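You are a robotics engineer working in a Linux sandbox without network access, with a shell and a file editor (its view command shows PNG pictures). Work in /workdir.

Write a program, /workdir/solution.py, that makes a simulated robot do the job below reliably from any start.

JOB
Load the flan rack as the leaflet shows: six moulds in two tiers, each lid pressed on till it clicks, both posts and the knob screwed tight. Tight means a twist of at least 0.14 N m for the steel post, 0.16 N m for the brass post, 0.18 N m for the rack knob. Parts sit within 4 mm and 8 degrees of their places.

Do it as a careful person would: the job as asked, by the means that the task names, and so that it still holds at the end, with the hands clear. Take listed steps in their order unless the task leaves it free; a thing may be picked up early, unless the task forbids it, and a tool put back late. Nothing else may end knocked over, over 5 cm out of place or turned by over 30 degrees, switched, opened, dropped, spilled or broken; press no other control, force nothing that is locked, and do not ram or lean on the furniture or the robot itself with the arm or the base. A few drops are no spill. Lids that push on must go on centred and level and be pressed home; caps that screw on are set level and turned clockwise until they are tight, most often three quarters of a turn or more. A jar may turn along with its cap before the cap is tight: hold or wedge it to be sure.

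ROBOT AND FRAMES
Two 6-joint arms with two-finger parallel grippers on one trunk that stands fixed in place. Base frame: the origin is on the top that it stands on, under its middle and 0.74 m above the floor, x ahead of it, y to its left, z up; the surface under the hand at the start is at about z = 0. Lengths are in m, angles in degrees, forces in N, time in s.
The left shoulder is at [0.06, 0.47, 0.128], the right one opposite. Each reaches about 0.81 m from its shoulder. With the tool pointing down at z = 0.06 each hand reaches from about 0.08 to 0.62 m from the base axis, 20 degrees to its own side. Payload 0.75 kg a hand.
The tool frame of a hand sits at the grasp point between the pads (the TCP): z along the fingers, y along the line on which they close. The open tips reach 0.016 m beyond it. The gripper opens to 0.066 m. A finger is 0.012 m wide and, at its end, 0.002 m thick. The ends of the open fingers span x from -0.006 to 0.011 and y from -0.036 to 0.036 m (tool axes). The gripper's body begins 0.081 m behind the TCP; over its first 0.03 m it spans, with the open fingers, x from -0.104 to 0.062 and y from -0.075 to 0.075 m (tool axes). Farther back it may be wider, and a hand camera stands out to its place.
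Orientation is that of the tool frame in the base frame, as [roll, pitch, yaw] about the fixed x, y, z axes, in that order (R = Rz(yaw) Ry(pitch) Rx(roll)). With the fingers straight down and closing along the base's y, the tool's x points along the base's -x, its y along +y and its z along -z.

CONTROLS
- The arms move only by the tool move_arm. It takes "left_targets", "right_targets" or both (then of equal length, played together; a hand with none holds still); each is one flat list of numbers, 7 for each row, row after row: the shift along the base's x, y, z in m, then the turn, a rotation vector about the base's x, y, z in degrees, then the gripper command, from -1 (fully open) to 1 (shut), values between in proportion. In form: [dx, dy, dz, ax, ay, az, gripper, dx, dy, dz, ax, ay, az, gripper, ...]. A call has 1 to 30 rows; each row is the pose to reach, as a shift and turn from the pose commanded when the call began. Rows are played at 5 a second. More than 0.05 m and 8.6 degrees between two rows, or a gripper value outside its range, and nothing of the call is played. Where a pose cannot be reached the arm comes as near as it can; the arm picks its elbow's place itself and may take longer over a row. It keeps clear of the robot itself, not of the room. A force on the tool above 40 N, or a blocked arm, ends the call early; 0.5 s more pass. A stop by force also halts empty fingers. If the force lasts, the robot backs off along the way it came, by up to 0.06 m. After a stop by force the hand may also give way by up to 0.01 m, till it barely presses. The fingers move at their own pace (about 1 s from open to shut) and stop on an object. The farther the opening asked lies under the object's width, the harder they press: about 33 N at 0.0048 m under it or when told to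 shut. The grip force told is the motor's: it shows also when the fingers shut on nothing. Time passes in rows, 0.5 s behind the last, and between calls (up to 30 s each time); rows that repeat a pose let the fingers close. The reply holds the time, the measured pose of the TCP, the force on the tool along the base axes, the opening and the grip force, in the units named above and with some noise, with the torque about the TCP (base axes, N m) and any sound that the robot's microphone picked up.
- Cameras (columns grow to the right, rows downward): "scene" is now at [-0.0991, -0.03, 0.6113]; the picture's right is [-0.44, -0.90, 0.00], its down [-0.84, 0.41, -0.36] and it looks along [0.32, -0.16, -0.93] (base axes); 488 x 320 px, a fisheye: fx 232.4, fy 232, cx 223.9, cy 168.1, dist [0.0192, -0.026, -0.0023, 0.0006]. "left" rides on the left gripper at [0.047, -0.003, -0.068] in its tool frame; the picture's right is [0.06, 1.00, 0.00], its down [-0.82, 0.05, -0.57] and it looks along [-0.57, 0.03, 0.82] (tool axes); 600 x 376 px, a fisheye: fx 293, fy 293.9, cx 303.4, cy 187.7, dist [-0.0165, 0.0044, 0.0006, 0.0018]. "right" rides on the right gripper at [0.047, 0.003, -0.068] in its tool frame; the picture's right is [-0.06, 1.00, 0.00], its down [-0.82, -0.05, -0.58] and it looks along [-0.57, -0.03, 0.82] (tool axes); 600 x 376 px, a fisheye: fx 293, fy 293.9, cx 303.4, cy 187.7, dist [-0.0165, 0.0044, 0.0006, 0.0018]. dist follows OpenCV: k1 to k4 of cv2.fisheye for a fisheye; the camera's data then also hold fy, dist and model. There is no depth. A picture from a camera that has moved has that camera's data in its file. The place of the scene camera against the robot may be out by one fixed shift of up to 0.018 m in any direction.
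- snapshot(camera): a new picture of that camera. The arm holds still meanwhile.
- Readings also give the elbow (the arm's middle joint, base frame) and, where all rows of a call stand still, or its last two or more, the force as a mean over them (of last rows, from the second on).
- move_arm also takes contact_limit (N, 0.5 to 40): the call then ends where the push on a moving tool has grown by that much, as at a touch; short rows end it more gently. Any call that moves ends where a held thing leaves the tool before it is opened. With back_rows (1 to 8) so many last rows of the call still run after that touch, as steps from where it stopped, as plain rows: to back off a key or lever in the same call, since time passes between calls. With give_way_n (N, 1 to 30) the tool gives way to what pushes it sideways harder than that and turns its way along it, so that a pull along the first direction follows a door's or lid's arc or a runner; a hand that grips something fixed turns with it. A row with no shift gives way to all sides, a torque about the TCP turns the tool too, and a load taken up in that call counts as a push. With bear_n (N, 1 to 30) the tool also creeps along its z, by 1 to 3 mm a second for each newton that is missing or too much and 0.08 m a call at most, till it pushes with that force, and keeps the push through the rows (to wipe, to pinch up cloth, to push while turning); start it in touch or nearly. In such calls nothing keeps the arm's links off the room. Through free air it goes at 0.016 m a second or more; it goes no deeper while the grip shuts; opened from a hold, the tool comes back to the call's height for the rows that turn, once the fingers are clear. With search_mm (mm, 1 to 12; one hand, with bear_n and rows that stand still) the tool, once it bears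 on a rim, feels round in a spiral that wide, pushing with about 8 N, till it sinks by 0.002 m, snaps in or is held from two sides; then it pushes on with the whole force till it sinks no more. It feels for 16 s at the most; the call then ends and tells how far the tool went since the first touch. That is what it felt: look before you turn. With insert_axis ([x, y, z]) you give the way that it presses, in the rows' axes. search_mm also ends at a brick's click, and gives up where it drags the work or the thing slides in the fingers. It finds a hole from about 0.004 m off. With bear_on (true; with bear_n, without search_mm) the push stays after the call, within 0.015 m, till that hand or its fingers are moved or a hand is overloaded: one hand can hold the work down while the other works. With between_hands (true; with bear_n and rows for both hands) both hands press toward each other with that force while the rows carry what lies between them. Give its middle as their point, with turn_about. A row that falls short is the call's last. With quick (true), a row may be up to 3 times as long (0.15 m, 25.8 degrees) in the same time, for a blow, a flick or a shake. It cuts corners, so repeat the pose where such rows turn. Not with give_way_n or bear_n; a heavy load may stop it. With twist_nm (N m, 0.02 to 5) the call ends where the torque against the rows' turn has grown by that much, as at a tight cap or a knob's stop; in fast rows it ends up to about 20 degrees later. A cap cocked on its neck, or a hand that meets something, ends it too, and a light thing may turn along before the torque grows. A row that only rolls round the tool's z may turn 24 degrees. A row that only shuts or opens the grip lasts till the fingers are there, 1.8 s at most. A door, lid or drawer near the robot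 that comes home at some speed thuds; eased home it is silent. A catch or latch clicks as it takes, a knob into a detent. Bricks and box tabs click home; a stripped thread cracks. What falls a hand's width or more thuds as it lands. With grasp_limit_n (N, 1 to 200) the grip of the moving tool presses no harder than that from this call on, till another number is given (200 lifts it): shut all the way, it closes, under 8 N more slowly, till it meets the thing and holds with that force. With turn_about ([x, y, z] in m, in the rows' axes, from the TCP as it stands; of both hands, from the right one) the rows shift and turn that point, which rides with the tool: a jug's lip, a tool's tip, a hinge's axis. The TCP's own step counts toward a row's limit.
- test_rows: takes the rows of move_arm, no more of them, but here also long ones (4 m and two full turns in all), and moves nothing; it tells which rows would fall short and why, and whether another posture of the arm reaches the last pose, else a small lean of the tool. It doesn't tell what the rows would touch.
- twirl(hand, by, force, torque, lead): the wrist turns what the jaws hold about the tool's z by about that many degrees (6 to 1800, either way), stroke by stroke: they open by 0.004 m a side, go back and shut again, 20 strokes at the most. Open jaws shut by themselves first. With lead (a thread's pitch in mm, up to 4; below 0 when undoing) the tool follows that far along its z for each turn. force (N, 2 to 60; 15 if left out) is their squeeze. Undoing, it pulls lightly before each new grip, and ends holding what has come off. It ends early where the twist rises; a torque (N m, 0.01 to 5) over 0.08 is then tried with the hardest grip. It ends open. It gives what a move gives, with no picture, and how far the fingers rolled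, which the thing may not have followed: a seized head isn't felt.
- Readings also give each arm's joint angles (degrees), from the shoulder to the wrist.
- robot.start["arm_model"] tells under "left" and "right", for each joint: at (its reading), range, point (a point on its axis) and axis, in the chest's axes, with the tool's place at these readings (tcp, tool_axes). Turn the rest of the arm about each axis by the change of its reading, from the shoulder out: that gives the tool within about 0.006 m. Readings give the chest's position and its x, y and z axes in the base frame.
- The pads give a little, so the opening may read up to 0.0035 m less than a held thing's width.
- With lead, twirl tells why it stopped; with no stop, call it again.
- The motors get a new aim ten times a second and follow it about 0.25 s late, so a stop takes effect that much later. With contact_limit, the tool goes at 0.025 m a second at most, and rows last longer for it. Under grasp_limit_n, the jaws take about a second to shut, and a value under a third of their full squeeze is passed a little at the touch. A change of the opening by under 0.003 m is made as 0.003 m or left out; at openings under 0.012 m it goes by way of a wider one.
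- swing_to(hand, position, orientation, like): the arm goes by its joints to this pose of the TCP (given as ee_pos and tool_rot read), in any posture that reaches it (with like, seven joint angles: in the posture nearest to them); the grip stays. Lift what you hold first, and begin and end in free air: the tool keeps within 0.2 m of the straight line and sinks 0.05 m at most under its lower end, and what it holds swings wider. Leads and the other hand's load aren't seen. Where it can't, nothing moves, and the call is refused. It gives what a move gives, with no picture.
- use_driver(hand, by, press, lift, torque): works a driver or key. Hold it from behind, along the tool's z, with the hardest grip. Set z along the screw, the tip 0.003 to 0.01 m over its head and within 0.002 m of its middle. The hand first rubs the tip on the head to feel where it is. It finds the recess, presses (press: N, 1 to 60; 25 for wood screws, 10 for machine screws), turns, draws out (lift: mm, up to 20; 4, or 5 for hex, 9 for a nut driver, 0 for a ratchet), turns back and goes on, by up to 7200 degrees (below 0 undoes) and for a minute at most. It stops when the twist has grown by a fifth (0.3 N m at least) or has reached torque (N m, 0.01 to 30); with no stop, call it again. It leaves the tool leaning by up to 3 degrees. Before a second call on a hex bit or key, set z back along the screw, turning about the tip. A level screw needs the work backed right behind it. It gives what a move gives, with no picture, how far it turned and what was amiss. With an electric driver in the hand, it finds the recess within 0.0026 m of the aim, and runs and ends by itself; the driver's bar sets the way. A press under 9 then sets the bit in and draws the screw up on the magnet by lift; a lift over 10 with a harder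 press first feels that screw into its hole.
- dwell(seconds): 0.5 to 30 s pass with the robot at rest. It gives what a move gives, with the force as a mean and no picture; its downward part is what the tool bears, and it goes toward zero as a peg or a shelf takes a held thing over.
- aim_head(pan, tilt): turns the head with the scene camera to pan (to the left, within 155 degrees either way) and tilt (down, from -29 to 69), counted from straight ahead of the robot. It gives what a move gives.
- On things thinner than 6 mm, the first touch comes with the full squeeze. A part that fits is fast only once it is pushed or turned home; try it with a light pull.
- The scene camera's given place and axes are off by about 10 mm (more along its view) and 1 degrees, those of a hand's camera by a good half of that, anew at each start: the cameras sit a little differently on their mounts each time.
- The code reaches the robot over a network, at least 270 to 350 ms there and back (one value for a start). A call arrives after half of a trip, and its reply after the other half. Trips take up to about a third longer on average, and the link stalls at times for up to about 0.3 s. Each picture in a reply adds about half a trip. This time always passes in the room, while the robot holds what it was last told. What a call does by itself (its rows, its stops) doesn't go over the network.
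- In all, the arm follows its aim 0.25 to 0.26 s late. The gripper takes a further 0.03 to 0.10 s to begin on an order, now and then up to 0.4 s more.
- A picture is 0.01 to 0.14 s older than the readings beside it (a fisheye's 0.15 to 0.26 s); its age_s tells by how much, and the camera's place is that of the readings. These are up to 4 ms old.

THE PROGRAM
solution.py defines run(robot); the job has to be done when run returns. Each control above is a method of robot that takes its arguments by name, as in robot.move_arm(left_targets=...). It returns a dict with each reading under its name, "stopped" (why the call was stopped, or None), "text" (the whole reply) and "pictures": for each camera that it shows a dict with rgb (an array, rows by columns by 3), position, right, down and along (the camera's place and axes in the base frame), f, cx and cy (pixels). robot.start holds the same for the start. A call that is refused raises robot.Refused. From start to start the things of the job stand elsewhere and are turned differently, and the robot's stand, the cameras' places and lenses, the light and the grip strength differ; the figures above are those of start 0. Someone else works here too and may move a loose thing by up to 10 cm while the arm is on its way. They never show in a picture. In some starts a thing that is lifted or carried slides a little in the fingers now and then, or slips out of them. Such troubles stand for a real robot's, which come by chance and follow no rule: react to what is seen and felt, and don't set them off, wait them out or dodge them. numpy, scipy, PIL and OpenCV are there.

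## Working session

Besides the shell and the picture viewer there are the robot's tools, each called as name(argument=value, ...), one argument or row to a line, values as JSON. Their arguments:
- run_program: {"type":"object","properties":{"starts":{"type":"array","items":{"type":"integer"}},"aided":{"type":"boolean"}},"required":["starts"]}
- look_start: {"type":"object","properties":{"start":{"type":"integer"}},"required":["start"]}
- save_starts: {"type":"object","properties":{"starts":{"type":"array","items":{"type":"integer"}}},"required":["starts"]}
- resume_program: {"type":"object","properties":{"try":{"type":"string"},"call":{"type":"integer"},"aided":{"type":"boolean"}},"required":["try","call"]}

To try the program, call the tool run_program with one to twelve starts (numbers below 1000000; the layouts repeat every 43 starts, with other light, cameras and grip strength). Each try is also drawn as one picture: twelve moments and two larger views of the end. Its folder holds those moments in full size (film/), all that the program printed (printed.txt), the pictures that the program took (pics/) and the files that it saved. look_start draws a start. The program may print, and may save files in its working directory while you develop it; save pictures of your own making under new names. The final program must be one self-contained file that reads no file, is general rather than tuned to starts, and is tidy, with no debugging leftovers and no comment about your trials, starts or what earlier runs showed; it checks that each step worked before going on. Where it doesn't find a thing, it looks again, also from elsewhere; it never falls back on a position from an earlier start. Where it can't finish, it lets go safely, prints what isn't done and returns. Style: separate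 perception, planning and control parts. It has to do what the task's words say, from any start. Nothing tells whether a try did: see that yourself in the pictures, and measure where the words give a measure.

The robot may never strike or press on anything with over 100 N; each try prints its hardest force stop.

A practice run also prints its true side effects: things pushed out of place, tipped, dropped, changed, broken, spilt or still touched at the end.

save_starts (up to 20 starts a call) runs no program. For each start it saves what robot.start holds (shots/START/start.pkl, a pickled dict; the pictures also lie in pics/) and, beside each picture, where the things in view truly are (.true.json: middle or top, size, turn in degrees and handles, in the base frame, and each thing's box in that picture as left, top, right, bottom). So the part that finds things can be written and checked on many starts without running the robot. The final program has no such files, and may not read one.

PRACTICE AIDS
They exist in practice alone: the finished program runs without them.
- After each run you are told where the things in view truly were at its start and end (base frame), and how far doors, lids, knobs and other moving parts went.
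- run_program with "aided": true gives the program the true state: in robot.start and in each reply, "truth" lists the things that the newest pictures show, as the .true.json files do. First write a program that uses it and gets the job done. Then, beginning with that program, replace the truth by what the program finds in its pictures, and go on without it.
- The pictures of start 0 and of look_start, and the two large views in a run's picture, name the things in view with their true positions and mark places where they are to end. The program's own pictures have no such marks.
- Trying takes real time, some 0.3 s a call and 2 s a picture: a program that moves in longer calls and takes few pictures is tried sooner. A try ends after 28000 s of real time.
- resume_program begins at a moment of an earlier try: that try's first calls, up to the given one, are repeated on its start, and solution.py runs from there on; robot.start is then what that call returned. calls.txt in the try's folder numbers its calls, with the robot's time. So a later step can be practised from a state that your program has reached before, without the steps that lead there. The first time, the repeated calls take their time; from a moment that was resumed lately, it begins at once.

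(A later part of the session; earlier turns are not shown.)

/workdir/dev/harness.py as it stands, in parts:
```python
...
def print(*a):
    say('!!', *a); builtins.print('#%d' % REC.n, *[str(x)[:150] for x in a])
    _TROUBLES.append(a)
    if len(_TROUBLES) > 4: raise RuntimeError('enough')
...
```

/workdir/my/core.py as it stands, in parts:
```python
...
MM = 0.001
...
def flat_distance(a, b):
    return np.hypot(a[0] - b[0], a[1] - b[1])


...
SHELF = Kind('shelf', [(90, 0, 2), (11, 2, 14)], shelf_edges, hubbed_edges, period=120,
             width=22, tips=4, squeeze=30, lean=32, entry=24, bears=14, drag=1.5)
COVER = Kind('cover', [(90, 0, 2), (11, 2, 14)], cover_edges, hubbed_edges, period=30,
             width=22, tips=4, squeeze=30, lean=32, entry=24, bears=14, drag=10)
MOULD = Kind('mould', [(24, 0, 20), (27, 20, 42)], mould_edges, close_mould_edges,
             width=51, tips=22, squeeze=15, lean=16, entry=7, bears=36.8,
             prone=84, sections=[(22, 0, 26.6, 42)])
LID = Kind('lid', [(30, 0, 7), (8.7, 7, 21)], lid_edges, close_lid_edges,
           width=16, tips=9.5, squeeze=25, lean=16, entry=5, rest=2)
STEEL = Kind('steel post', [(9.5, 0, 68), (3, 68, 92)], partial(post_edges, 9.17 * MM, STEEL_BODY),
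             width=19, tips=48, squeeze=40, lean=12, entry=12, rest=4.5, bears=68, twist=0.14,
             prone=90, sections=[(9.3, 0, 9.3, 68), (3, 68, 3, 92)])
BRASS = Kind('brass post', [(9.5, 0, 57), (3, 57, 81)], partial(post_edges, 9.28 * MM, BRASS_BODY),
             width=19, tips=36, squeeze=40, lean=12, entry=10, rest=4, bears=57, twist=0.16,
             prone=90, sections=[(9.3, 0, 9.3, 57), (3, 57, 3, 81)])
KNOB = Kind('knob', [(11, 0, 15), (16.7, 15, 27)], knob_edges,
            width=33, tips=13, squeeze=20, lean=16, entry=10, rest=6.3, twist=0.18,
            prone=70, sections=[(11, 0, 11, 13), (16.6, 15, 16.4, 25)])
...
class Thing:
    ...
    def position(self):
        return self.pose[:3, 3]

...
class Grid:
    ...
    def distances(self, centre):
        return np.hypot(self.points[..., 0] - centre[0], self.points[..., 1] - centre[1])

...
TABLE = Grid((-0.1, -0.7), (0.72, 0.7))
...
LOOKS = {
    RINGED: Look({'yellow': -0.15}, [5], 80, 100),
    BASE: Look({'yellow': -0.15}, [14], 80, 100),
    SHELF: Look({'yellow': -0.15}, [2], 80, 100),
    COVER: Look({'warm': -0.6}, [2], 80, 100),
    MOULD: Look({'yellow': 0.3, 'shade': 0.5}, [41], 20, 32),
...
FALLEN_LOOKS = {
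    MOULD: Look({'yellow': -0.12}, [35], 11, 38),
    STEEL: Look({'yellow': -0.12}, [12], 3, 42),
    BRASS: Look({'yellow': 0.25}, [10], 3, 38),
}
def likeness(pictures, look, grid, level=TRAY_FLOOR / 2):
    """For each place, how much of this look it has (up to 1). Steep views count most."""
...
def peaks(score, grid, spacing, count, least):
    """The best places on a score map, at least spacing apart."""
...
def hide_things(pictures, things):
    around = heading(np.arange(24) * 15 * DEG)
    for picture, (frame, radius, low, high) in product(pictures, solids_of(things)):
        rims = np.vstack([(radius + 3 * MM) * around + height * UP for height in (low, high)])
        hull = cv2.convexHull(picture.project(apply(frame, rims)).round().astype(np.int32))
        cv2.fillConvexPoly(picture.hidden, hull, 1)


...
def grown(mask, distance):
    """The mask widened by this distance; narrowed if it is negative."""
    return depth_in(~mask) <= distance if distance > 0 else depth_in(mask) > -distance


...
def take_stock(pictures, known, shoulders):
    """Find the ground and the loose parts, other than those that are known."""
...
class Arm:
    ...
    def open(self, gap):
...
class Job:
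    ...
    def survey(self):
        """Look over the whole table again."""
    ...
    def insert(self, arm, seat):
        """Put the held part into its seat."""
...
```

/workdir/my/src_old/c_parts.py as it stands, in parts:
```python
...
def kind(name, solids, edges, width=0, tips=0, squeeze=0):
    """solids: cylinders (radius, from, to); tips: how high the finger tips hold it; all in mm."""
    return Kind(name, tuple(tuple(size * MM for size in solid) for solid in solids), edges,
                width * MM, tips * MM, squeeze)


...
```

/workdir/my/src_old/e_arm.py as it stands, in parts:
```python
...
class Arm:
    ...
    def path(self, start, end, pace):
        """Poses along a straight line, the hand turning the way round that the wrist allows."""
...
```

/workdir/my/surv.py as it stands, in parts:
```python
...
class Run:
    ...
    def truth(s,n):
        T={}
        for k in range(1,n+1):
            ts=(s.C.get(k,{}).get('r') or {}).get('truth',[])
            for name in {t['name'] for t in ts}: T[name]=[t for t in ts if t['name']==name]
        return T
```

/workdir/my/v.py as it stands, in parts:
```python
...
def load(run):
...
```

```bash
cd /workdir && sed -n 290,540p src/g_job.py
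```

```text
            raise Trouble('the %s does not go into its seat' % kind.name)

    def line_up(self, arm, seat):
        """Bring the held part over its seat and take a last look; gives the tool's pose that seats it."""
        kind = arm.held.kind
        self.hover(arm, self.rack.base.pose @ seat @ inverse(arm.hold), kind.entry)
        picture = arm.look()
        if not self.see_hold(arm, picture):
            raise Trouble('the %s does not sit right in the hand' % kind.name)
        if not kind.period:
            base = self.see_rack(picture, Thing(kind, arm.tool @ arm.hold).solids())
            if kind is not LID:
                self.rack.move_to(base)
            elif flat_distance(base[:3, 3], self.rack.base.position) > 5 * MM:
                raise Trouble('the rack has moved')
        return self.rack.base.pose @ seat @ inverse(arm.hold)

    def on_stud(self, arm, seat):
        """Whether a picture, too, shows the part in the fingers down on its stud."""
        kind, picture = arm.held.kind, arm.look()
        if not self.see_hold(arm, picture):
            return False
        self.rack.move_to(self.see_rack(picture, Thing(kind, arm.tool @ arm.hold).solids()))
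        off = (inverse(self.rack.base.pose @ seat) @ arm.tool @ arm.hold)[:3, 3]
        return np.hypot(*off[:2]) < 3 * MM and off[2] < kind.entry - 1.2 * MM

    def insert(self, arm, seat):
        """Put the held part into its seat."""
        thing, kind = arm.held, arm.held.kind
        for reach in (1.4 * MM, 2.2 * MM, 3 * MM):
            tool = self.line_up(arm, seat)
            if self.enter(arm, kind, tool, reach):
                self.sink(arm, kind, tool)
                if not kind.twist or self.on_stud(arm, seat):
                    thing.pose = self.rack.base.pose @ seat
                    return
                arm.move(raised(arm.tool, kind.entry), 5 * MM)
        raise Trouble('the %s does not find its way in' % kind.name)

    def press_home(self, arm):
        """Let go of the lid, so that it lies level, and press beside its knob till it clicks."""
        arm.open(LID.width + 6 * MM)
        for force in (14, 20, 26, 32):
            if not arm.clicked():
                arm.press(force)
        if not arm.clicked():
            raise Trouble('the lid does not click')

    def sits_right(self, arm, thing, seat):
        """Look at a part that has been put in its seat, note where it is, and tell whether that will do."""
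        kind = thing.kind
        arm.aim_fingers(FULL_GAP)
        self.travel(arm, viewpoint(arm.kin, thing, arm.tool, self.obstacles()))
        picture = arm.look()
        if not kind.period:
            self.rack.move_to(self.see_rack(picture))
        place = self.rack.base.pose @ seat
        fit = sight(picture, kind, place, self.others(thing), (0.4 if kind is MOULD else 3) * DEG)
        if fit.support < SURE:
            raise Trouble('the %s does not show in its place' % kind.name)
        off = inverse(place) @ fit.pose
        thing.pose = upright(fit.pose[:3, 3], yaw_of(fit.pose))
        return (np.hypot(*off[:2, 3]) < (6 if kind.period else 3) * MM and abs(off[2, 3]) < 4 * MM
                and tilt_of(off) < 5 * DEG and abs(yaw_of(off)) < 2.5 * DEG)

    def reseat(self, move, seat):
        """Take a part that sits askew, lift it a little and set it down in its place."""
        arm, thing, kind = move.arm, move.thing, move.thing.kind
        lift = (4 if kind.period else 11) * MM
        arm.aim_fingers(kind.opening)
        self.travel(arm, raised(thing.pose @ move.grasp, kind.clear))
        self.grasp(arm, thing, move.grasp)
        arm.move(raised(arm.tool, lift), 5 * MM)
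        tool = self.rack.base.pose @ seat @ inverse(arm.hold)
        if kind.period:
            arm.move(raised(tool, lift), 5 * MM)
        elif not self.enter(arm, kind, tool, 2 * MM):
            arm.held = thing
            raise Trouble('the %s does not find its way in' % kind.name)
        self.sink(arm, kind, tool)
        self.release(arm, thing)

    def inspect(self, move, seat):
        """Make sure that the part sits in its seat, setting it right if need be."""
        thing = move.thing
        for _ in range(2):
            if self.sits_right(move.arm, thing, seat):
                break
            self.reseat(move, seat)
        else:
            if not self.sits_right(move.arm, thing, seat):
                raise Trouble('the %s does not sit in its place' % thing.kind.name)
        place = self.rack.base.pose @ seat
        thing.pose = turned(place, yaw_of(inverse(place) @ thing.pose))

    def add(self, kind):
        """Put the next part on the rack, or bring it a stage nearer."""
        seat = self.rack.seat(kind)
        move, spot = self.choose(kind, self.rack.base.pose @ seat)
        arm, thing = move.arm, move.thing
        if spot is not None:
            if thing.staged and not self.rack.bears(thing):
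                raise Trouble('the %s cannot be brought on from where it was put' % kind.name)
            thing.staged = not self.rack.bears(thing)
            self.take(move, spot, False)
            return self.lay_down(arm)
        self.preview(move, seat)
        seat = self.rack.seat(kind) if kind is LID else seat
        move = self.take(move, self.rack.base.pose @ seat, True)
        seat = turned(seat, move.turn)
        self.insert(arm, seat)
        if kind.twist:
            self.start_thread(arm, thing)
            self.slack = arm
        elif kind is LID:
            self.press_home(arm)
            self.release(arm, thing)
            try:
                self.inspect(move, seat)
            except Trouble as trouble:
                self.doubts.append('a lid has clicked, but %s' % trouble)
                self.clear_hands()
                thing.pose = self.rack.base.pose @ seat
        else:
            self.release(arm, thing)
            self.inspect(move, seat)
        self.loose.remove(thing)
        self.rack.parts.append(thing)

    # ---------------------------------------------------------------- screwing
    def start_thread(self, arm, thing):
        """Turn the part about its own axis, however it sits in the fingers, so that its thread takes."""
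        start, arm.held = inverse(thing.pose) @ arm.tool, None
        turns = np.arange(6 * DEG, min(arm.roll_left(1), 150 * DEG), 6 * DEG)
        arm.follow([turned(thing.pose, -turn) @ start for turn in turns], touching=True)

    def over_thread(self, arm, thing, height):
        """Bring the open fingers upright round the part that is being screwed on."""
        kind = thing.kind
        if arm.grips(kind):
            arm.open(kind.width + THREAD_PLAY)
            yaw = tool_yaw(arm.tool)
        else:
            yaw = arm.kin.azimuth(thing.position)
            arm.aim_fingers(kind.width + THREAD_PLAY)
            self.travel(arm, raised(upright(thing.position) @ grasp_of(kind, yaw, 0), height + kind.clear))
            self.see_thread(arm, thing, height)
        arm.move(raised(upright(thing.position) @ grasp_of(kind, yaw, 0), height), 5 * MM)

    def see_thread(self, arm, thing, height):
        """Look at the part that is being screwed on; gives its height over its seat."""
        fit = sight(arm.look(), thing.kind, raised(thing.pose, height), tilt=DEG)
        if fit.support < SURE:
            raise Trouble('the %s does not show on its stud' % thing.kind.name)
        shift = (apply(fit.pose, thing.kind.tips * UP) - thing.position) * [1, 1, 0]
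        self.rack.move_to(pose(shift) @ self.rack.base.pose)
        return fit.pose[2, 3] - thing.position[2]

    def regrip(self, arm, thing, height, squeeze):
        """Roll the open fingers back and take the part on the wrist's axis; gives its height over its seat."""
        for share in (1 / 3, 1 / 2, 1):
            arm.roll(-share * arm.roll_left(-1))
            arm.idle_twists.append(-arm.twist)
        height = self.see_thread(arm, thing, height)
        arm.centre(raised(upright(thing.position) @ grasp_of(thing.kind, tool_yaw(arm.tool), 0), height))
        arm.shut(squeeze)
        if not arm.grips(thing.kind):
            raise Trouble('the fingers have not got the %s' % thing.kind.name)
        return height

    def tighten(self):
        """Screw the last part down, stroke by stroke, till it bears its twist."""
        arm, thing = self.slack, self.rack.parts[-1]
        kind, height, squeeze, twists = thing.kind, thing.kind.rest, thing.kind.squeeze, []
        self.over_thread(arm, thing, height)
        for _ in range(12):
            height = self.regrip(arm, thing, height, squeeze)
            stride = (10 if twists else 20 if height < 2 * MM else 60) * DEG
            twists = arm.wind(max(part.twist for part in LEAFLET) + TWIST_MARGIN, stride)
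            if len(twists) == 3:
                if np.mean(twists) > kind.twist + TWIST_MARGIN:
                    self.release(arm, thing)
                    self.slack = None
                    return
                squeeze *= 1.25
            arm.open(kind.width + THREAD_PLAY)
        raise Trouble('the %s does not come tight' % kind.name)

    # ---------------------------------------------------------------- the whole
    def clear_hands(self):
        """Put down what is held and bring the hands up."""
        for arm in self.arms:
            if arm.held and arm.grips(arm.held.kind):
                self.rise(arm)
                self.lay_down(arm)
            if arm.grip > 0.99:
                arm.open(min(arm.gap + 14 * MM, FULL_GAP))
            self.rise(arm)

    def rise(self, arm):
        if not arm.aim_known:
            arm.relax()
        lift = lift_needed(arm.tool[None], arm.points(), self.obstacles(), 15 * MM)[0]
        if lift > 0:
            arm.move(raised(arm.tool, lift), 10 * MM)

    def undone(self):
        placed = len(self.rack.parts) - 1 if self.rack else 0
        tighten = ['tighten the ' + self.rack.parts[-1].kind.name] if self.slack else []
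        return tighten + ['put on a ' + kind.name for kind in LEAFLET[placed:]]

    def step(self):
        if self.rack is None:
            self.prepare()
        elif self.slack:
            self.tighten()
        else:
            self.add(LEAFLET[len(self.rack.parts) - 1])

    def work(self):
        """Go step by step. After any trouble, clear the hands and look over the table before trying again."""
        failures, in_order = 0, True
        for arm in self.arms:
            arm.relax()
        while self.undone() and failures < ATTEMPTS:
            before = len(self.undone())
            try:
                if not in_order:
                    self.clear_hands()
                    if self.rack:
                        self.survey()
                self.step()
                failures, in_order = failures if len(self.undone()) == before else 0, True
            except Trouble as trouble:
                print('Trouble: %s.' % trouble)
                failures, in_order = failures + 1, False
        try:
            self.clear_hands()
            for arm in self.arms:
                self.park(arm)
        except Trouble as trouble:
            print('Trouble: %s.' % trouble)


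def run(robot):
    job = Job(robot)
    job.work()
    for doubt in job.doubts:
        print('Not sure: %s.' % doubt)
    print('Not done: %s.' % ', '.join(job.undone()) if job.undone() else 'The rack is loaded.')
```

```bash
cd /workdir && cat dev/harness.py dev/drop_test.py; cat my/surv.py my/fallen.py my/build.sh
```

```text
# ---- dev harness ----
import pickle, traceback, os, time, re, builtins
LOGF = TRACE = None
def _load(run):
    out = []
    with open('/workdir/runs/%s/log.pkl' % run, 'rb') as f:
        while True:
            try: x = pickle.load(f)
            except Exception: break
            out.append(x)
    files = sorted((f for f in os.listdir('/workdir/runs/%s/pics' % run) if f.endswith('.png') and not f.startswith('000')), key=lambda f: int(f.split('_')[0]))
    shots = [p for x in out if x['kind'] == 'call' for p in ((x.get('r') or {}).get('pictures') or {}).values() if 'path' not in p]
    for p, f in zip(shots[::-1], files[::-1]): p['path'] = '/workdir/runs/%s/pics/%s' % (run, f)
    return out
def _unpack(r):
    if not r.get('pictures'): return r
    return dict(r, pictures={k: p if 'rgb' in p else dict(p, rgb=cv2.imread(p['path'])[..., ::-1]) for k, p in r['pictures'].items()})
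def note(kind, **kw):
    if kind == 'call' and kw.get('r') and kw['r'].get('pictures'):
        kw['r'] = dict(kw['r'], pictures={k: {a: b for a, b in p.items() if a != 'rgb'} for k, p in kw['r']['pictures'].items()})
    if LOGF: pickle.dump(dict(kind=kind, **kw), LOGF); LOGF.flush()
def say(*a):
    if TRACE:
        builtins.print('#%d' % REC.n, *['%.2f' % x if isinstance(x, (float, np.floating)) else x for x in a], file=TRACE, flush=True)
def print(*a):
    say('!!', *a); builtins.print('#%d' % REC.n, *[str(x)[:150] for x in a])
    _TROUBLES.append(a)
    if len(_TROUBLES) > 4: raise RuntimeError('enough')
_TROUBLES = []
_PLAIN = re.compile(r"^(t|(left|right)_[a-z_ ]+|chest \w+|head pan, tilt|(left|right) joints allow.*?):")
class Recorder:
    def __init__(s, robot, past=(), start=None):
        s.robot, s.past, s.n, s.truth, s.t = robot, list(past), 0, [], 0
        s.start = start or robot.start
        s.Refused = getattr(robot, 'Refused', Exception)
        note('start', r=s.start, n=0)
    def __getattr__(s, name):
        def call(**kw):
            s.n += 1
            if s.past:
                l = s.past.pop(0)
                assert l['name'] == name, ('replay differs', s.n, l['name'], name)
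                if l.get('refused'):
                    note('call', name=name, kw=kw, refused=l['refused'], n=s.n); raise s.Refused(l['refused'])
                r = _unpack(l['r'])
            else:
                try: r = getattr(s.robot, name)(**kw)
                except s.Refused as e:
                    note('call', name=name, kw=kw, refused=str(e), n=s.n); say('   REFUSED', name, str(e)[:300]); raise
            ex = [l for l in r['text'].split('\n') if l.strip() and not _PLAIN.match(l)] if name != 'snapshot' else []
            if ex: say('     >', name, ' | '.join(ex)[:400])
            note('call', name=name, kw=kw, r=r, n=s.n); s.last = r; s.t = r.get('t', s.t)
            if r.get('truth'): s.truth = r['truth']
            return r
        return call
_fit_edges, _LASTFIT = fit_edges, [None]
def fit_edges(picture, model, guess, sigma, reaches, covered=None):
    f = _fit_edges(picture, model, guess, sigma, reaches, covered); _LASTFIT[0] = (model, covered, f); return f
def _traced(name, guess_of):
    inner = globals()[name]
    def outer(picture, *a, **kw):
        f = inner(picture, *a, **kw); model, covered, _ = _LASTFIT[0]
        P = np.vstack([apply(f.pose, e.points) for e in model(apply(inverse(f.pose), picture.pose[:3, 3]))])
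        if covered: P = P[~covered(P)]
        label, guess = guess_of(*a, **kw); d = step_between(guess, f.pose)
        note('fit', n=REC.n, name=name + ' ' + label, fit=tuple(f), guess=guess, cam=picture.pose.copy(), shot=getattr(picture, 'shot', None), pixels=picture.project(P).astype(np.float32), hand=(picture.camera, picture.joints, picture.gap), tool=getattr(picture, 'tool', None), blockers=[x for x in list(a) + list(kw.values()) if isinstance(x, list)], parts=[(t.kind.name, t.pose.copy()) for t in JOB[0].rack.parts])
        say('    ', name, label, 'shot', getattr(picture, 'shot', None), 'sup', f.support, f.matches, 'd', d[:3] / MM, d[3:] / DEG)
        return f
    globals()[name] = outer
_traced('sight', lambda kind, guess, *a, **k: (kind.name, guess))
_traced('sight_held', lambda kind, tool, hold: (kind.name, tool @ hold))
_traced('sight_rack', lambda rack, *a, **k: ('rack', rack.base.pose))
def _after(cls, name, fn, before=None):
    inner = getattr(cls, name)
    def outer(self, *a, **kw):
        if before: before(self, *a, **kw)
        r = inner(self, *a, **kw)
        if fn: fn(self, r, *a, **kw)
        return r
    setattr(cls, name, outer)
_TRUE = {'mould': 'flan mould', 'lid': 'mould lid', 'shelf': 'rack shelf', 'cover': 'rack cover', 'steel post': 'steel post', 'base': 'flan rack base'}
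def _true(thing):
    T = [t for t in REC.truth if t['name'] == _TRUE.get(thing.kind.name)]
    return min(T, key=lambda t: np.linalg.norm(np.r_[t['centre'][:2], t['foot_top_z'][0]] - thing.position), default=None)
def _true_text(job, thing):
    t, b = _true(thing), _true(job.rack.base)
    if not t: return ''
    s = 'true %s z %.1f tilt %s yaw %s' % (np.array(t['centre'][:2]) / MM, t['foot_top_z'][0] / MM, t['tilt'], t['yaw'])
    if b and job.rack.bears(thing):
        d = np.array(t['centre'][:2]) - b['centre'][:2]
        s += ' r %.1f ang %.1f dyaw %.1f base %s %s' % (np.hypot(*d) / MM, wrap(np.arctan2(d[1], d[0]) - (b['yaw'] + 30) * DEG, 120 * DEG) / DEG, wrap((t['yaw'] - b['yaw']) * DEG, thing.kind.period or 7) / DEG, np.array(b['centre'][:2]) / MM, b['yaw'])
    return s
def _move_text(m): return '%s %s at %s lean %.0f yaw %.0f cost %.0f' % (m.arm.side, m.thing.kind.name, m.thing.position / MM, tilt_of(-m.grasp) / DEG, tool_yaw(m.thing.pose @ m.grasp) / DEG, m.cost)
JOB = []
_after(Job, 'work', None, JOB.append)
_after(Arm, 'look', lambda s, p: (setattr(p, 'shot', REC.n), setattr(p, 'tool', s.tool)))
def _settled(s, r, target, point=TIP, way=UP, **k):
    d = apply(s.tool, point) - apply(target, point)
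    say('     settle n', REC.n - s.__dict__.pop('_n0'), (d - way * d[2])[:2] / MM, 'z', d[2] / MM, 'tilt', step_between(target, s.tool)[3:5] / DEG, 'elbow %.0f' % (s.q[2] / DEG))
    s._dip = (target, way)
def _dipped(s, r, point, rise, short):
    target, way = s._dip; d = apply(s.tool, point) - apply(target, point)
    say('     dip', rise / MM, (d - way * d[2])[:2] / MM, 'z', d[2] / MM, 'n', REC.n - s.__dict__.pop('_n1'), 'bias', s.bias[1] / DEG)
_after(Arm, 'settle', _settled, lambda s, *a, **k: setattr(s, '_n0', REC.n))
_after(Arm, 'dip', _dipped, lambda s, *a, **k: setattr(s, '_n1', REC.n))
_after(Arm, 'shut', lambda s, r, *a: say('     shut gap', s.gap / MM, 'N', s.squeeze))
_after(Arm, 'roll', lambda s, r, angle: say('       roll %.0f twist' % (angle / DEG), s.twist, 'F', np.array(REC.last[s.side + '_contact_force'])))
_after(Arm, 'press', lambda s, r, force: say('     press', force, 'moved', rot(-s.kin.azimuth(s.tool[:3, 3]) * UP) @ (apply(s.tool, TIP) - s.__dict__.pop('_p0')) / MM, 'lean %.0f' % (tilt_of(-s.tool) / DEG), _rel(s, LID)), lambda s, force: setattr(s, '_p0', apply(s.tool, TIP)))
class _P(pickle.Pickler):
    def persistent_id(s, o): return ('kind', o.name) if isinstance(o, Kind) else ('robot', 0) if isinstance(o, Recorder) else None
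class _U(pickle.Unpickler):
    def persistent_load(s, i): return REC if i[0] == 'robot' else next(k for k in list(STOCK) + [BASE] if k.name == i[1])
def _plain(job):
    things = job.loose + (job.rack.parts if job.rack else [])
    return dict(things=[t.__dict__ for t in things], nloose=len(job.loose), level=job.rack.level, ground=job.ground.__dict__, slack=job.slack and job.slack.side,
                rest={k: v for k, v in job.__dict__.items() if k not in ('arms', 'rack', 'ground', 'slack', 'loose')},
                arms=[{k: v for k, v in a.__dict__.items() if k not in ('kin', 'held', 'robot')} for a in job.arms])
def _restore(job, d):
    things = [Thing(t['kind'], t['pose']) for t in d['things']]
    for t, x in zip(things, d['things']): t.__dict__.update(x)
    job.loose, parts = things[:d['nloose']], things[d['nloose']:]
    job.rack = Rack(parts[0]); job.rack.parts, job.rack.level = parts, d['level']
    job.ground = Ground.__new__(Ground); job.ground.__dict__.update(d['ground']); job.__dict__.update(d['rest'])
    for a, x in zip(job.arms, d['arms']): a.__dict__.update(x)
    job.slack = next((a for a in job.arms if a.side == d['slack']), None)
def _step(s):
    say('=== t %.0f cpu %.0f' % (REC.t, time.process_time()), s.undone()[0], len(s.undone()))
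    if s.rack:
        import gzip
        with gzip.open('state_%d.pkl' % REC.n, 'wb') as f: _P(f).dump(_plain(s))
_after(Job, 'step', None, _step)
_after(Job, 'preview', lambda s, r, move, seat: say('  preview seat shift', step_between(seat, s.rack.seat(move.thing.kind))[:3] / MM))
_after(Job, 'sink', lambda s, r, arm, kind, tool: say('  lowered', step_between(tool, arm.tool)[:3] / MM, arm.sounds, _rel(arm, kind)))
_after(Job, 'on_stud', lambda s, r, arm, seat: say('  on stud', r, (inverse(s.rack.base.pose @ seat) @ arm.tool @ arm.hold)[:3, 3] / MM, _true_text(s, Thing(arm.held.kind, arm.tool @ arm.hold))))
_after(Job, 'press_home', lambda s, r, arm: say('  pressed', _rel(arm, LID)))
_after(Arm, 'wind', lambda s, r, *a: say('   wound', r, 'idle', np.mean(s.idle_twists)))
def _rel(arm, kind):
    if kind is not LID: return str()
    p = apply(arm.tool, TIP); near = lambda name: min([t for t in REC.truth if t['name'] == name], key=lambda t: np.hypot(*(np.array(t['centre']) - p)[:2]) + abs(t['foot_top_z'][1] - p[2]), default=None)
    a, b = near('mould lid'), near('flan mould')
    return 'lid-mould %s z %.0f tilt %s/%s' % ((np.array(a['centre']) - b['centre'])[:2] / MM, (a['foot_top_z'][0] - b['foot_top_z'][0]) / MM, a['tilt'], b['tilt']) if a and b else str()
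_after(Job, 'choose', lambda s, r, kind, target: say('  choose', _move_text(r[0]), 'spot', None if r[1] is None else r[1][:2, 3] / MM, 'seat', target[:3, 3] / MM))
_after(Job, 'take', lambda s, r, *a: say('  took', _move_text(r), _true_text(s, r.thing)))
_after(Job, 'inspect', lambda s, r, move, seat: say('  placed', _true_text(s, move.thing)))
_after(Job, 'regrip', lambda s, r, arm, thing, h, sq: say('   regrip h', r / MM, 'N', sq, _true_text(s, thing), '| plate', _true_text(s, [p for p in s.rack.parts if p.kind.period][-1])))
_after(Job, 'note_stock', lambda s, r, p: (say('  stock', '; '.join('%s %s' % (t.kind.name, (t.position / MM).round()) for t in s.loose), 'base', s.rack.base.position / MM, yaw_of(s.rack.base.pose) / DEG, 'offsets', *[a.offsets / DEG for a in s.arms]), note('stock', n=REC.n, ground=s.ground.__dict__, loose=[(t.kind.name, t.pose) for t in s.loose])))
np.set_printoptions(precision=1, suppress=True, linewidth=200, sign=' ')
_job = run
def run(robot):
    global REC, LOGF, TRACE
    cv2.setNumThreads(1)
    LOGF, TRACE = open('log.pkl', 'wb'), open('trace.txt', 'w')
    start = None
    if RESUME:
        start = pickle.load(open('/workdir/runs/%s/log.pkl' % RESUME[0], 'rb'))['r']
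    REC = Recorder(robot, (), start)
    if RESUME:
        import gzip
        REC.n = RESUME[1]; init = Job.__init__
        def resumed(job, robot):
            init(job, robot); _restore(job, _U(gzip.open('/workdir/runs/%s/state_%d.pkl' % RESUME)).load())
        Job.__init__ = resumed
    try: _job(REC)
    except Exception: say(traceback.format_exc()); builtins.print(traceback.format_exc()[-600:])
    finally:
        say('end t %.0f cpu %.0f' % (REC.t, time.process_time())); LOGF.close(); TRACE.close()


def _drop(job, kind, lean, rise):
    things = [t for t in job.loose if t.kind is kind]
    move = cheapest(plan_move(arm, t, t.pose, job.obstacles(t), False) for t in things for arm in job.arms)
    arm, thing = move.arm, move.thing
    job.take(move, thing.pose, False)
    way = (job.rack.base.position - thing.position) * [1, 1, 0]; way /= np.linalg.norm(way)
    arm.move(raised(arm.tool, rise), 20 * MM)
    if lean:
        arm.move(arm.tool @ pose((0, 0, 0), rot([0, lean * DEG, 0])))
    goal = pose(arm.tool[:3, 3] + 0.05 * way + 0.03 * UP, arm.tool[:3, :3])
    arm.aim_fingers(arm.gap + 8 * MM); arm.held = None
    arm.move(goal, 28 * MM)
    arm.aim_fingers(FULL_GAP); arm.move(raised(arm.tool, 0.05))
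    arm.look()
    say('dropped', kind.name, arm.sounds, _true_text(job, thing))
    t = _true(thing)
    if t: thing.pose = upright([*t['centre'][:2], thing.position[2] + 0.01])
    return arm, thing
def _work(job):
    JOB.append(job)
    for arm in job.arms: arm.relax()
    job.step(); _step(job)
    fallen = []
    for kind, lean, rise in ((STEEL, 22, 0.01), (BRASS, 0, 0.015), (KNOB, 0, 0.02), (MOULD, 0, 0.03), (LID, 0, 0.025), (SHELF, 0, 0.04)):
        try:
            arm, thing = _drop(job, kind, lean, rise)
            for yaw in (0, 70):
                tool = pose((0, 0, 0), tool_rotation(arm.kin.azimuth(thing.position) + yaw * DEG))
                low = Thing(kind, raised(thing.pose, min(0, 0.02 - kind.height)))
                job.travel(arm, viewpoint(arm.kin, low, tool, job.obstacles(thing))); arm.look(); say('   closeup', kind.name)
            job.travel(arm, raised(arm.tool, 0.06))
            if kind in (BRASS, SHELF):
                job.overview(); say('overview done')
        except Trouble as t:
            say('!!', t); job.clear_hands()
    _step(job)
Job.work = _work
"""Rebuild the pictures of a survey that ended at call n."""
import sys; sys.path.insert(0,'/workdir/my')
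from v import load,data_of,sheet
from core import *
import gzip,pickle
np.set_printoptions(precision=1,suppress=True,linewidth=200,sign=' ')
KINDS={k.name:k for k in list(STOCK)+[BASE]}
class U(pickle.Unpickler):
    def persistent_load(s,i): return None if i[0]=='robot' else KINDS[i[1]]
    def find_class(s,m,n):
        import core
        return getattr(core,n) if hasattr(core,n) and not m.startswith('numpy') else super().find_class(m,n)
def state(run,n): return U(gzip.open('/workdir/runs/%s/state_%d.pkl'%(run,n))).load()
class Run:
    def __init__(s,run,n):
        s.L,s.C=load(run); st=s.L[0]['r']; s.S=state(run,n)
        s.K={k:Kinematics(st['arm_model'][k],np.array(st['chest position'])) for k in('left','right')}
        s.A={a['side']:a for a in s.S['arms']}
        s.things=[Thing(t['kind'],t['pose']) for t in s.S['things']]; s.loose,s.parts=s.things[:s.S['nloose']],s.things[s.S['nloose']:]
    def picture(s,n):
        side=s.C[n]['kw']['camera']; m=max(k for k in s.C if k<n and s.C[k].get('r') and side+'_ee_pos' in s.C[k]['r'] and s.C[k]['name']!='snapshot' and (side+'_targets' in s.C[k]['kw'] or s.C[k]['kw'].get('hand')==side))
        r=s.C[m]['r']; kin=s.K[side]; seed=np.array(r[side+'_joint angles'])[Kinematics.JOINTS]*DEG
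        q=kin.solve(pose(r[side+'_ee_pos'],Rotation.from_euler('xyz',r[side+'_tool_rot'],degrees=True).as_matrix()),seed)
        p=Picture(data_of(s.C,n),side,q,r[side+'_finger_gap']); p.tool=kin.forward(q+s.A[side]['offsets']); p.pose=p.tool@s.A[side]['mount']; hide_fingers(p,p.tool,p.gap); p.shot=n
        return p
    def shots(s,a,b): return [n for n in range(a,b+1) if n in s.C and s.C[n]['name']=='snapshot']
    def survey(s,n,count=14): return [s.picture(k) for k in s.shots(1,n)[-count:]]
    def truth(s,n):
        T={}
        for k in range(1,n+1):
            ts=(s.C.get(k,{}).get('r') or {}).get('truth',[])
            for name in {t['name'] for t in ts}: T[name]=[t for t in ts if t['name']==name]
        return T
import sys,time; sys.path.insert(0,'/workdir/my')
from surv import *
from v import draw
ims=[]
def go(run,sn,n,kind,place,blk=True):
    R=Run(run,sn); p=R.picture(n); place=np.array(place)*MM
    B=solids_of(t for t in R.loose+R.parts if t.kind is not kind and t.kind not in(STEEL,BRASS) or (t.kind is MOULD and flat_distance(t.position,place)>.07))
    t0=time.time(); f=search_fallen(p,kind,place,B); t=Thing(kind,f.pose); a=f.pose[:3,2]
    print(run,n,kind.name,'%.1fs sup %.2f %d'%(time.time()-t0,f.support,f.matches),t.middle/MM,'tilt %.0f az %.0f'%(tilt_of(f.pose)/DEG,np.arctan2(a[1],a[0])/DEG),'upright %.2f'%sight(p,kind,upright(place),B).support)
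    P=np.vstack([apply(f.pose,e.points) for e in kind.outline(f.pose)(apply(inverse(f.pose),p.pose[:3,3]))]); u=p.project(P); m=u.mean(0).astype(int); h=150 if kind.period else 75
    x0,y0=int(np.clip(m[0]-h,0,600-2*h)),int(np.clip(m[1]-h,0,376-2*h))
    ims.append(draw(p.rgb,[u],'%s:%d %.2f'%(run[-1],n,f.support),140/h,(x0,y0,x0+2*h,y0+2*h)))
if __name__=='__main__':
    go('018_start8',65,85,STEEL,(340,150,6)); go('018_start8',65,87,STEEL,(322,140,6)); go('018_start8',65,188,MOULD,(160,125,0)); go('018_start8',65,190,MOULD,(150,110,0))
    go('018_start7',65,84,STEEL,(340,150,6)); go('018_start7',65,86,STEEL,(322,140,6)); go('018_start7',65,105,BRASS,(350,-265,6)); go('018_start7',65,107,BRASS,(350,-265,6))
    go('018_start9',65,83,STEEL,(335,87,6)); go('018_start9',65,85,STEEL,(315,87,6)); go('017_start4',864,868,COVER,(385,-420,6)); go('017_start4',898,902,COVER,(400,-400,6))
    go('018_start9',65,219,SHELF,(415,225,6))
    go('018_start9',65,213,STEEL,(330,-520,6)); go('018_start7',65,172,MOULD,(500,-330,0)); go('018_start7',65,105,STEEL,(300,-330,6));go('018_start8',65,188,KNOB,(140,170,0));go('018_start8',65,188,LID,(140,170,0))
    sheet(ims,6)
# usage: build.sh [RUN CALL | final]
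cd /workdir; cat src/[a-g]_*.py > my/core.py
if [ "$1" = final ]; then cp my/core.py solution.py
else ( cat my/core.py; if [ -n "$1" ]; then echo "RESUME = ('$1', $2)"; else echo "RESUME = None"; fi; cat dev/harness.py ) > solution.py; fi
python -c "import ast;ast.parse(open('solution.py').read())"
```

```bash
cd /workdir && sh my/build.sh && cat my/scores.py my/sub.py && grep -h "dropped\|overview done" runs/018_start*/trace.txt | cut -c1-170; python - <<'E'
import json,glob
d=json.load(open(glob.glob('/workdir/shots/0/pics/*scene*.true.json')[0]))
for t in (d if isinstance(d,list) else d.get('things',d)):
    if 'tray' in t['name']: print(t)
E
```

```text
"""Scores of the peaks that take_stock accepts, and of the best one that it does not."""
import sys,pickle; sys.path.insert(0,'/workdir/my')
from surv import *
import core
rec={}
_peaks=core.peaks
def spy(score,grid,spacing,count,least):
    f=_peaks(score,grid,spacing,count+1,0.05)
    val=[score[np.unravel_index(grid.distances(p).argmin(),grid.shape)] for p in f]
    spy.out.append((val[:count],val[count:],f[count:])); return _peaks(score,grid,spacing,count,least)
def stock(P,known,label):
    spy.out=[]; core.peaks=lambda s,g,sp,c,l:(spy if g is TABLE and l>0.2 else _peaks)(s,g,sp,c,l)
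    G,found=take_stock(P,known,[(.06,.47),(.06,-.47)]); core.peaks=_peaks
    kinds=[k for k,c in STOCK.items() if c>sum(t.kind is k for t in known)]
    print(label,len(found),' '.join('%s %.2f/%.2f'%(k.name[:3],min(o[0],default=0),max(o[1],default=0)) for k,o in zip(kinds,spy.out)),flush=True)
if __name__=='__main__':
  if len(sys.argv)>1:
    for item in sys.argv[1:]:
        run,n=item.split(':'); R=Run(run,int(n)); count=14 if run<'018' else 18
        P=[R.picture(k) for k in R.shots(1,int(n))[:count]] if int(n)<80 else R.survey(int(n),count)
        stock(P,R.parts,item)
  else:
    D=pickle.load(open('/workdir/my/survey.pkl','rb'))
    for s in D:
        P=[]
        for i,(d,tool,mount,gap) in enumerate(D[s]['pics']):
            if i%12<7:
                p=Picture(d); p.camera=i//12; p.pose=tool@mount; hide_fingers(p,tool,gap); P.append(p)
        stock(P,[Thing(BASE,D[s]['base'])],s)
def sub(path,a,b,n=0):
    path=path if path.startswith('/') else '/workdir/'+path
    s=open(path).read(); assert s.count(a)>=1, (path,a); open(path,'w').write(s.replace(a,b) if n==0 else s.replace(a,b,n))
def cut(path,a,b,new):
    path=path if path.startswith('/') else '/workdir/'+path
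    s=open(path).read(); i=s.index(a); open(path,'w').write(s[:i]+new+s[s.index(b,i):])
#82 dropped steel post [] true [ 329.  142.] z 3.0 tilt 90 yaw -142.0
#103 dropped brass post [] 
#150 overview done
#170 dropped knob [] 
#192 dropped mould [] true [ 235.  246.] z 6.0 tilt 0 yaw -88.0
#212 dropped lid [] true [ 236. -387.] z 6.0 tilt 0 yaw -91.0
#233 dropped shelf [] true [ 406.  282.] z 6.0 tilt 0 yaw -90.0
#279 overview done
#83 dropped steel post [] true [ 332.  143.] z 2.0 tilt 90 yaw -141.0
#102 dropped brass post [] 
#149 overview done
#163 dropped knob [] 
#186 dropped mould [] true [ 152.  119.] z -10.0 tilt 83 yaw -15.0
#207 dropped lid [] true [ 122. -268.] z 0.0 tilt 0 yaw -5.0
#228 dropped shelf [] true [ 406.  282.] z 6.0 tilt 0 yaw -92.0
#274 overview done
#81 dropped steel post [] true [ 325.   87.] z 4.0 tilt 90 yaw -145.0
#100 dropped brass post [] 
#147 overview done
#167 dropped knob [] 
#191 dropped mould [] true [ 237.  193.] z 6.0 tilt 0 yaw 180.0
#211 dropped lid [] true [ 235. -530.] z 6.0 tilt 0 yaw -90.0
```

```bash
cd /workdir && cat > my/fscore.py <<'E'
import sys; sys.path.insert(0,'/workdir/my')
from surv import *
import core
def top(P,look,free,k):
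    s=likeness(P,look,TABLE)*free
    f=peaks(s,TABLE,0.04,k,0.05)
    return ' '.join('%.2f%s'%(s[np.unravel_index(TABLE.distances(p).argmin(),TABLE.shape)],(p[:2]/MM).round().astype(int)) for p in f)
for run,n in (('018_start8',149),('018_start8',274),('018_start7',150),('018_start7',279),('018_start9',147)):
    R=Run(run,65); P=R.survey(n,18); print(run,n,[(t['name'],(np.array(t['centre'][:2])/MM).round(),t['tilt']) for v in R.truth(n).values() for t in v if t['tilt']>10])
    G,found=take_stock(P,R.parts,[(.06,.47),(.06,-.47)])
    print('  found',len(found),[(t.kind.name,(t.position[:2]/MM).round()) for t in found if t.kind.twist], sum(t.kind is MOULD for t in found))
    P=R.survey(n,18); free=grown(G.table,-8*MM)&(TABLE.distances((0,0))>.07)&(TABLE.distances((.06,.47))>.11)&(TABLE.distances((.06,-.47))>.11)
    hide_things(P,R.parts+[t for t in found if t.kind in(COVER,SHELF)])
    print('  mould stand',top(P,LOOKS[MOULD],free,8))
    moulds=[t for t in found if t.kind is MOULD]
    hide_things(P,[t for t in found if t.kind in(LID,KNOB)]+(moulds if run!='018_start8' or n<200 else [t for t in moulds if flat_distance(t.position,(.152,.119))>.05]))
    for k in(MOULD,STEEL,BRASS): print('  ',k.name,'stand',top(P,LOOKS[k],free,3),'| fallen',top(P,FALLEN_LOOKS[k],free,3),flush=True)
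E
python my/fscore.py; grep -o '"name": "[^"]*tray[^}]*' runs/018_start8/pics/*.true.json 2>/dev/null | head -3; ls shots | head -3; ls shots/0 shots/0/pics
```

```text
018_start8 149 [('steel post', array([ 332.,  143.]), 90)]
  found 17 [('brass post', array([ 308., -310.])), ('knob', array([ 412., -304.])), ('steel post', array([ 302.,  152.]))] 6
  mould stand 0.83[ 386   96] 0.81[ 472   94] 0.81[ 256  266] 0.80[ 294   82] 0.57[  80  230] 0.49[ 168  172] 0.22[ 302 -292] 0.19[ 234 -522]
   mould stand 0.15[ 144  560] 0.13[ 112 -586] 0.12[ 500 -176] | fallen 0.50[ 500 -236] 0.43[ 502    2] 0.37[502 -62]
   steel post stand 0.47[ 298  156] 0.40[ 296  112] 0.33[  70  682] | fallen 0.82[ 328  146] 0.44[ 322  278] 0.39[ 500  354]
   brass post stand 0.73[ 308 -312] 0.21[ 292 -244] 0.14[ 378 -500] | fallen 0.89[ 312 -314] 0.37[ 334 -536] 0.34[ 172 -534]
018_start8 274 [('steel post', array([ 332.,  143.]), 90), ('flan mould', array([ 152.,  119.]), 83)]
  found 16 [('brass post', array([ 308., -312.])), ('knob', array([ 412., -304.])), ('steel post', array([ 300.,  108.]))] 5
  mould stand 0.85[ 258  266] 0.83[ 386   96] 0.82[ 294   82] 0.81[ 472   94] 0.59[  76  228] 0.20[ 138 -550] 0.20[ 122  578] 0.19[ 176 -482]
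   mould stand 0.20[ 138 -550] 0.20[ 122  578] 0.13[ 500 -174] | fallen 0.67[ 156  120] 0.57[ 502 -232] 0.47[ 502    6]
   steel post stand 0.35[ 292  146] 0.33[ -26 -384] 0.27[ 154  138] | fallen 0.84[ 326  150] 0.55[ 158  132] 0.39[ 364 -554]
   brass post stand 0.74[ 306 -312] 0.25[ 286 -250] 0.15[ 388 -498] | fallen 0.87[ 310 -314] 0.31[ 172 -524] 0.28[ 460 -538]
018_start7 150 [('steel post', array([ 329.,  142.]), 90)]
  found 17 [('brass post', array([ 354., -248.])), ('knob', array([ 518., -358.])), ('steel post', array([ 292.,  152.]))] 6
  mould stand 0.83[ 384   94] 0.81[ 236  246] 0.80[ 238  352] 0.80[ 298   96] 0.78[ 470   92] 0.49[ 160  136] 0.22[ 170 -398] 0.21[ 174 -454]
   mould stand 0.19[ 108 -570] 0.15[ 136  556] 0.14[ 150  114] | fallen 0.46[ 500 -238] 0.39[ 502    2] 0.38[ 312 -232]
   steel post stand 0.53[ 292  152] 0.32[ 354  414] 0.31[ 202 -496] | fallen 0.80[ 310  160] 0.66[ 344 -220] 0.56[ 336  128]
   brass post stand 0.37[ 348 -250] 0.18[ 310 -264] 0.10[  84 -344] | fallen 0.89[ 352 -250] 0.51[ 324 -280] 0.39[ 164 -536]
018_start7 279 [('steel post', array([ 329.,  142.]), 90)]
  found 17 [('brass post', array([ 354., -250.])), ('knob', array([ 516., -354.])), ('steel post', array([ 290.,  136.]))] 6
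  mould stand 0.83[ 238  242] 0.83[ 386   94] 0.82[ 298   96] 0.81[ 468   92] 0.80[ 238  352] 0.62[ 158  134] 0.30[ 340 -270] 0.19[ 172 -464]
   mould stand 0.21[ 332 -272] 0.15[ 138 -552] 0.12[ 214 -214] | fallen 0.47[ 518 -212] 0.46[ 314 -224] 0.42[ 512    2]
   steel post stand 0.46[ 288  138] 0.32[-50 382] 0.27[ 264  414] | fallen 0.80[ 322  144] 0.67[ 346 -218] 0.41[  68  204]
   brass post stand 0.54[ 356 -250] 0.23[ 318 -266] 0.10[ 170 -452] | fallen 0.84[ 334 -260] 0.34[ 150 -536] 0.31[ 344 -536]
018_start9 147 [('steel post', array([ 325.,   87.]), 90)]
  found 17 [('brass post', array([ 314., -374.])), ('knob', array([ 520., -382.])), ('steel post', array([ 288.,  114.]))] 6
  mould stand 0.82[ 384   48] 0.82[ 460   84] 0.80[ 298   48] 0.78[ 234  194] 0.74[ 232  110] 0.55[ 140  200] 0.21[ 180  648] 0.19[  52 -330]
   mould stand 0.21[ 180  648] 0.16[ 216  176] 0.16[ 112 -596] | fallen 0.66[ 506 -282] 0.47[ 506 -112] 0.45[506 -42]
   steel post stand 0.46[ 290  112] 0.41[ 368  368] 0.33[ 326  366] | fallen 0.75[ 318   92] 0.43[ 548 -392] 0.43[  34 -286]
   brass post stand 0.74[ 314 -374] 0.17[ 300 -292] 0.12[ 418 -548] | fallen 0.91[ 314 -372] 0.31[ 470 -586] 0.29[ 402 -590]
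0
1
10
shots/0:
pics
start.pkl

shots/0/pics:
000_left.json
000_left.png
000_left.true.json
000_right.json
000_right.png
000_right.true.json
000_scene.json
000_scene.png
000_scene.true.json
```

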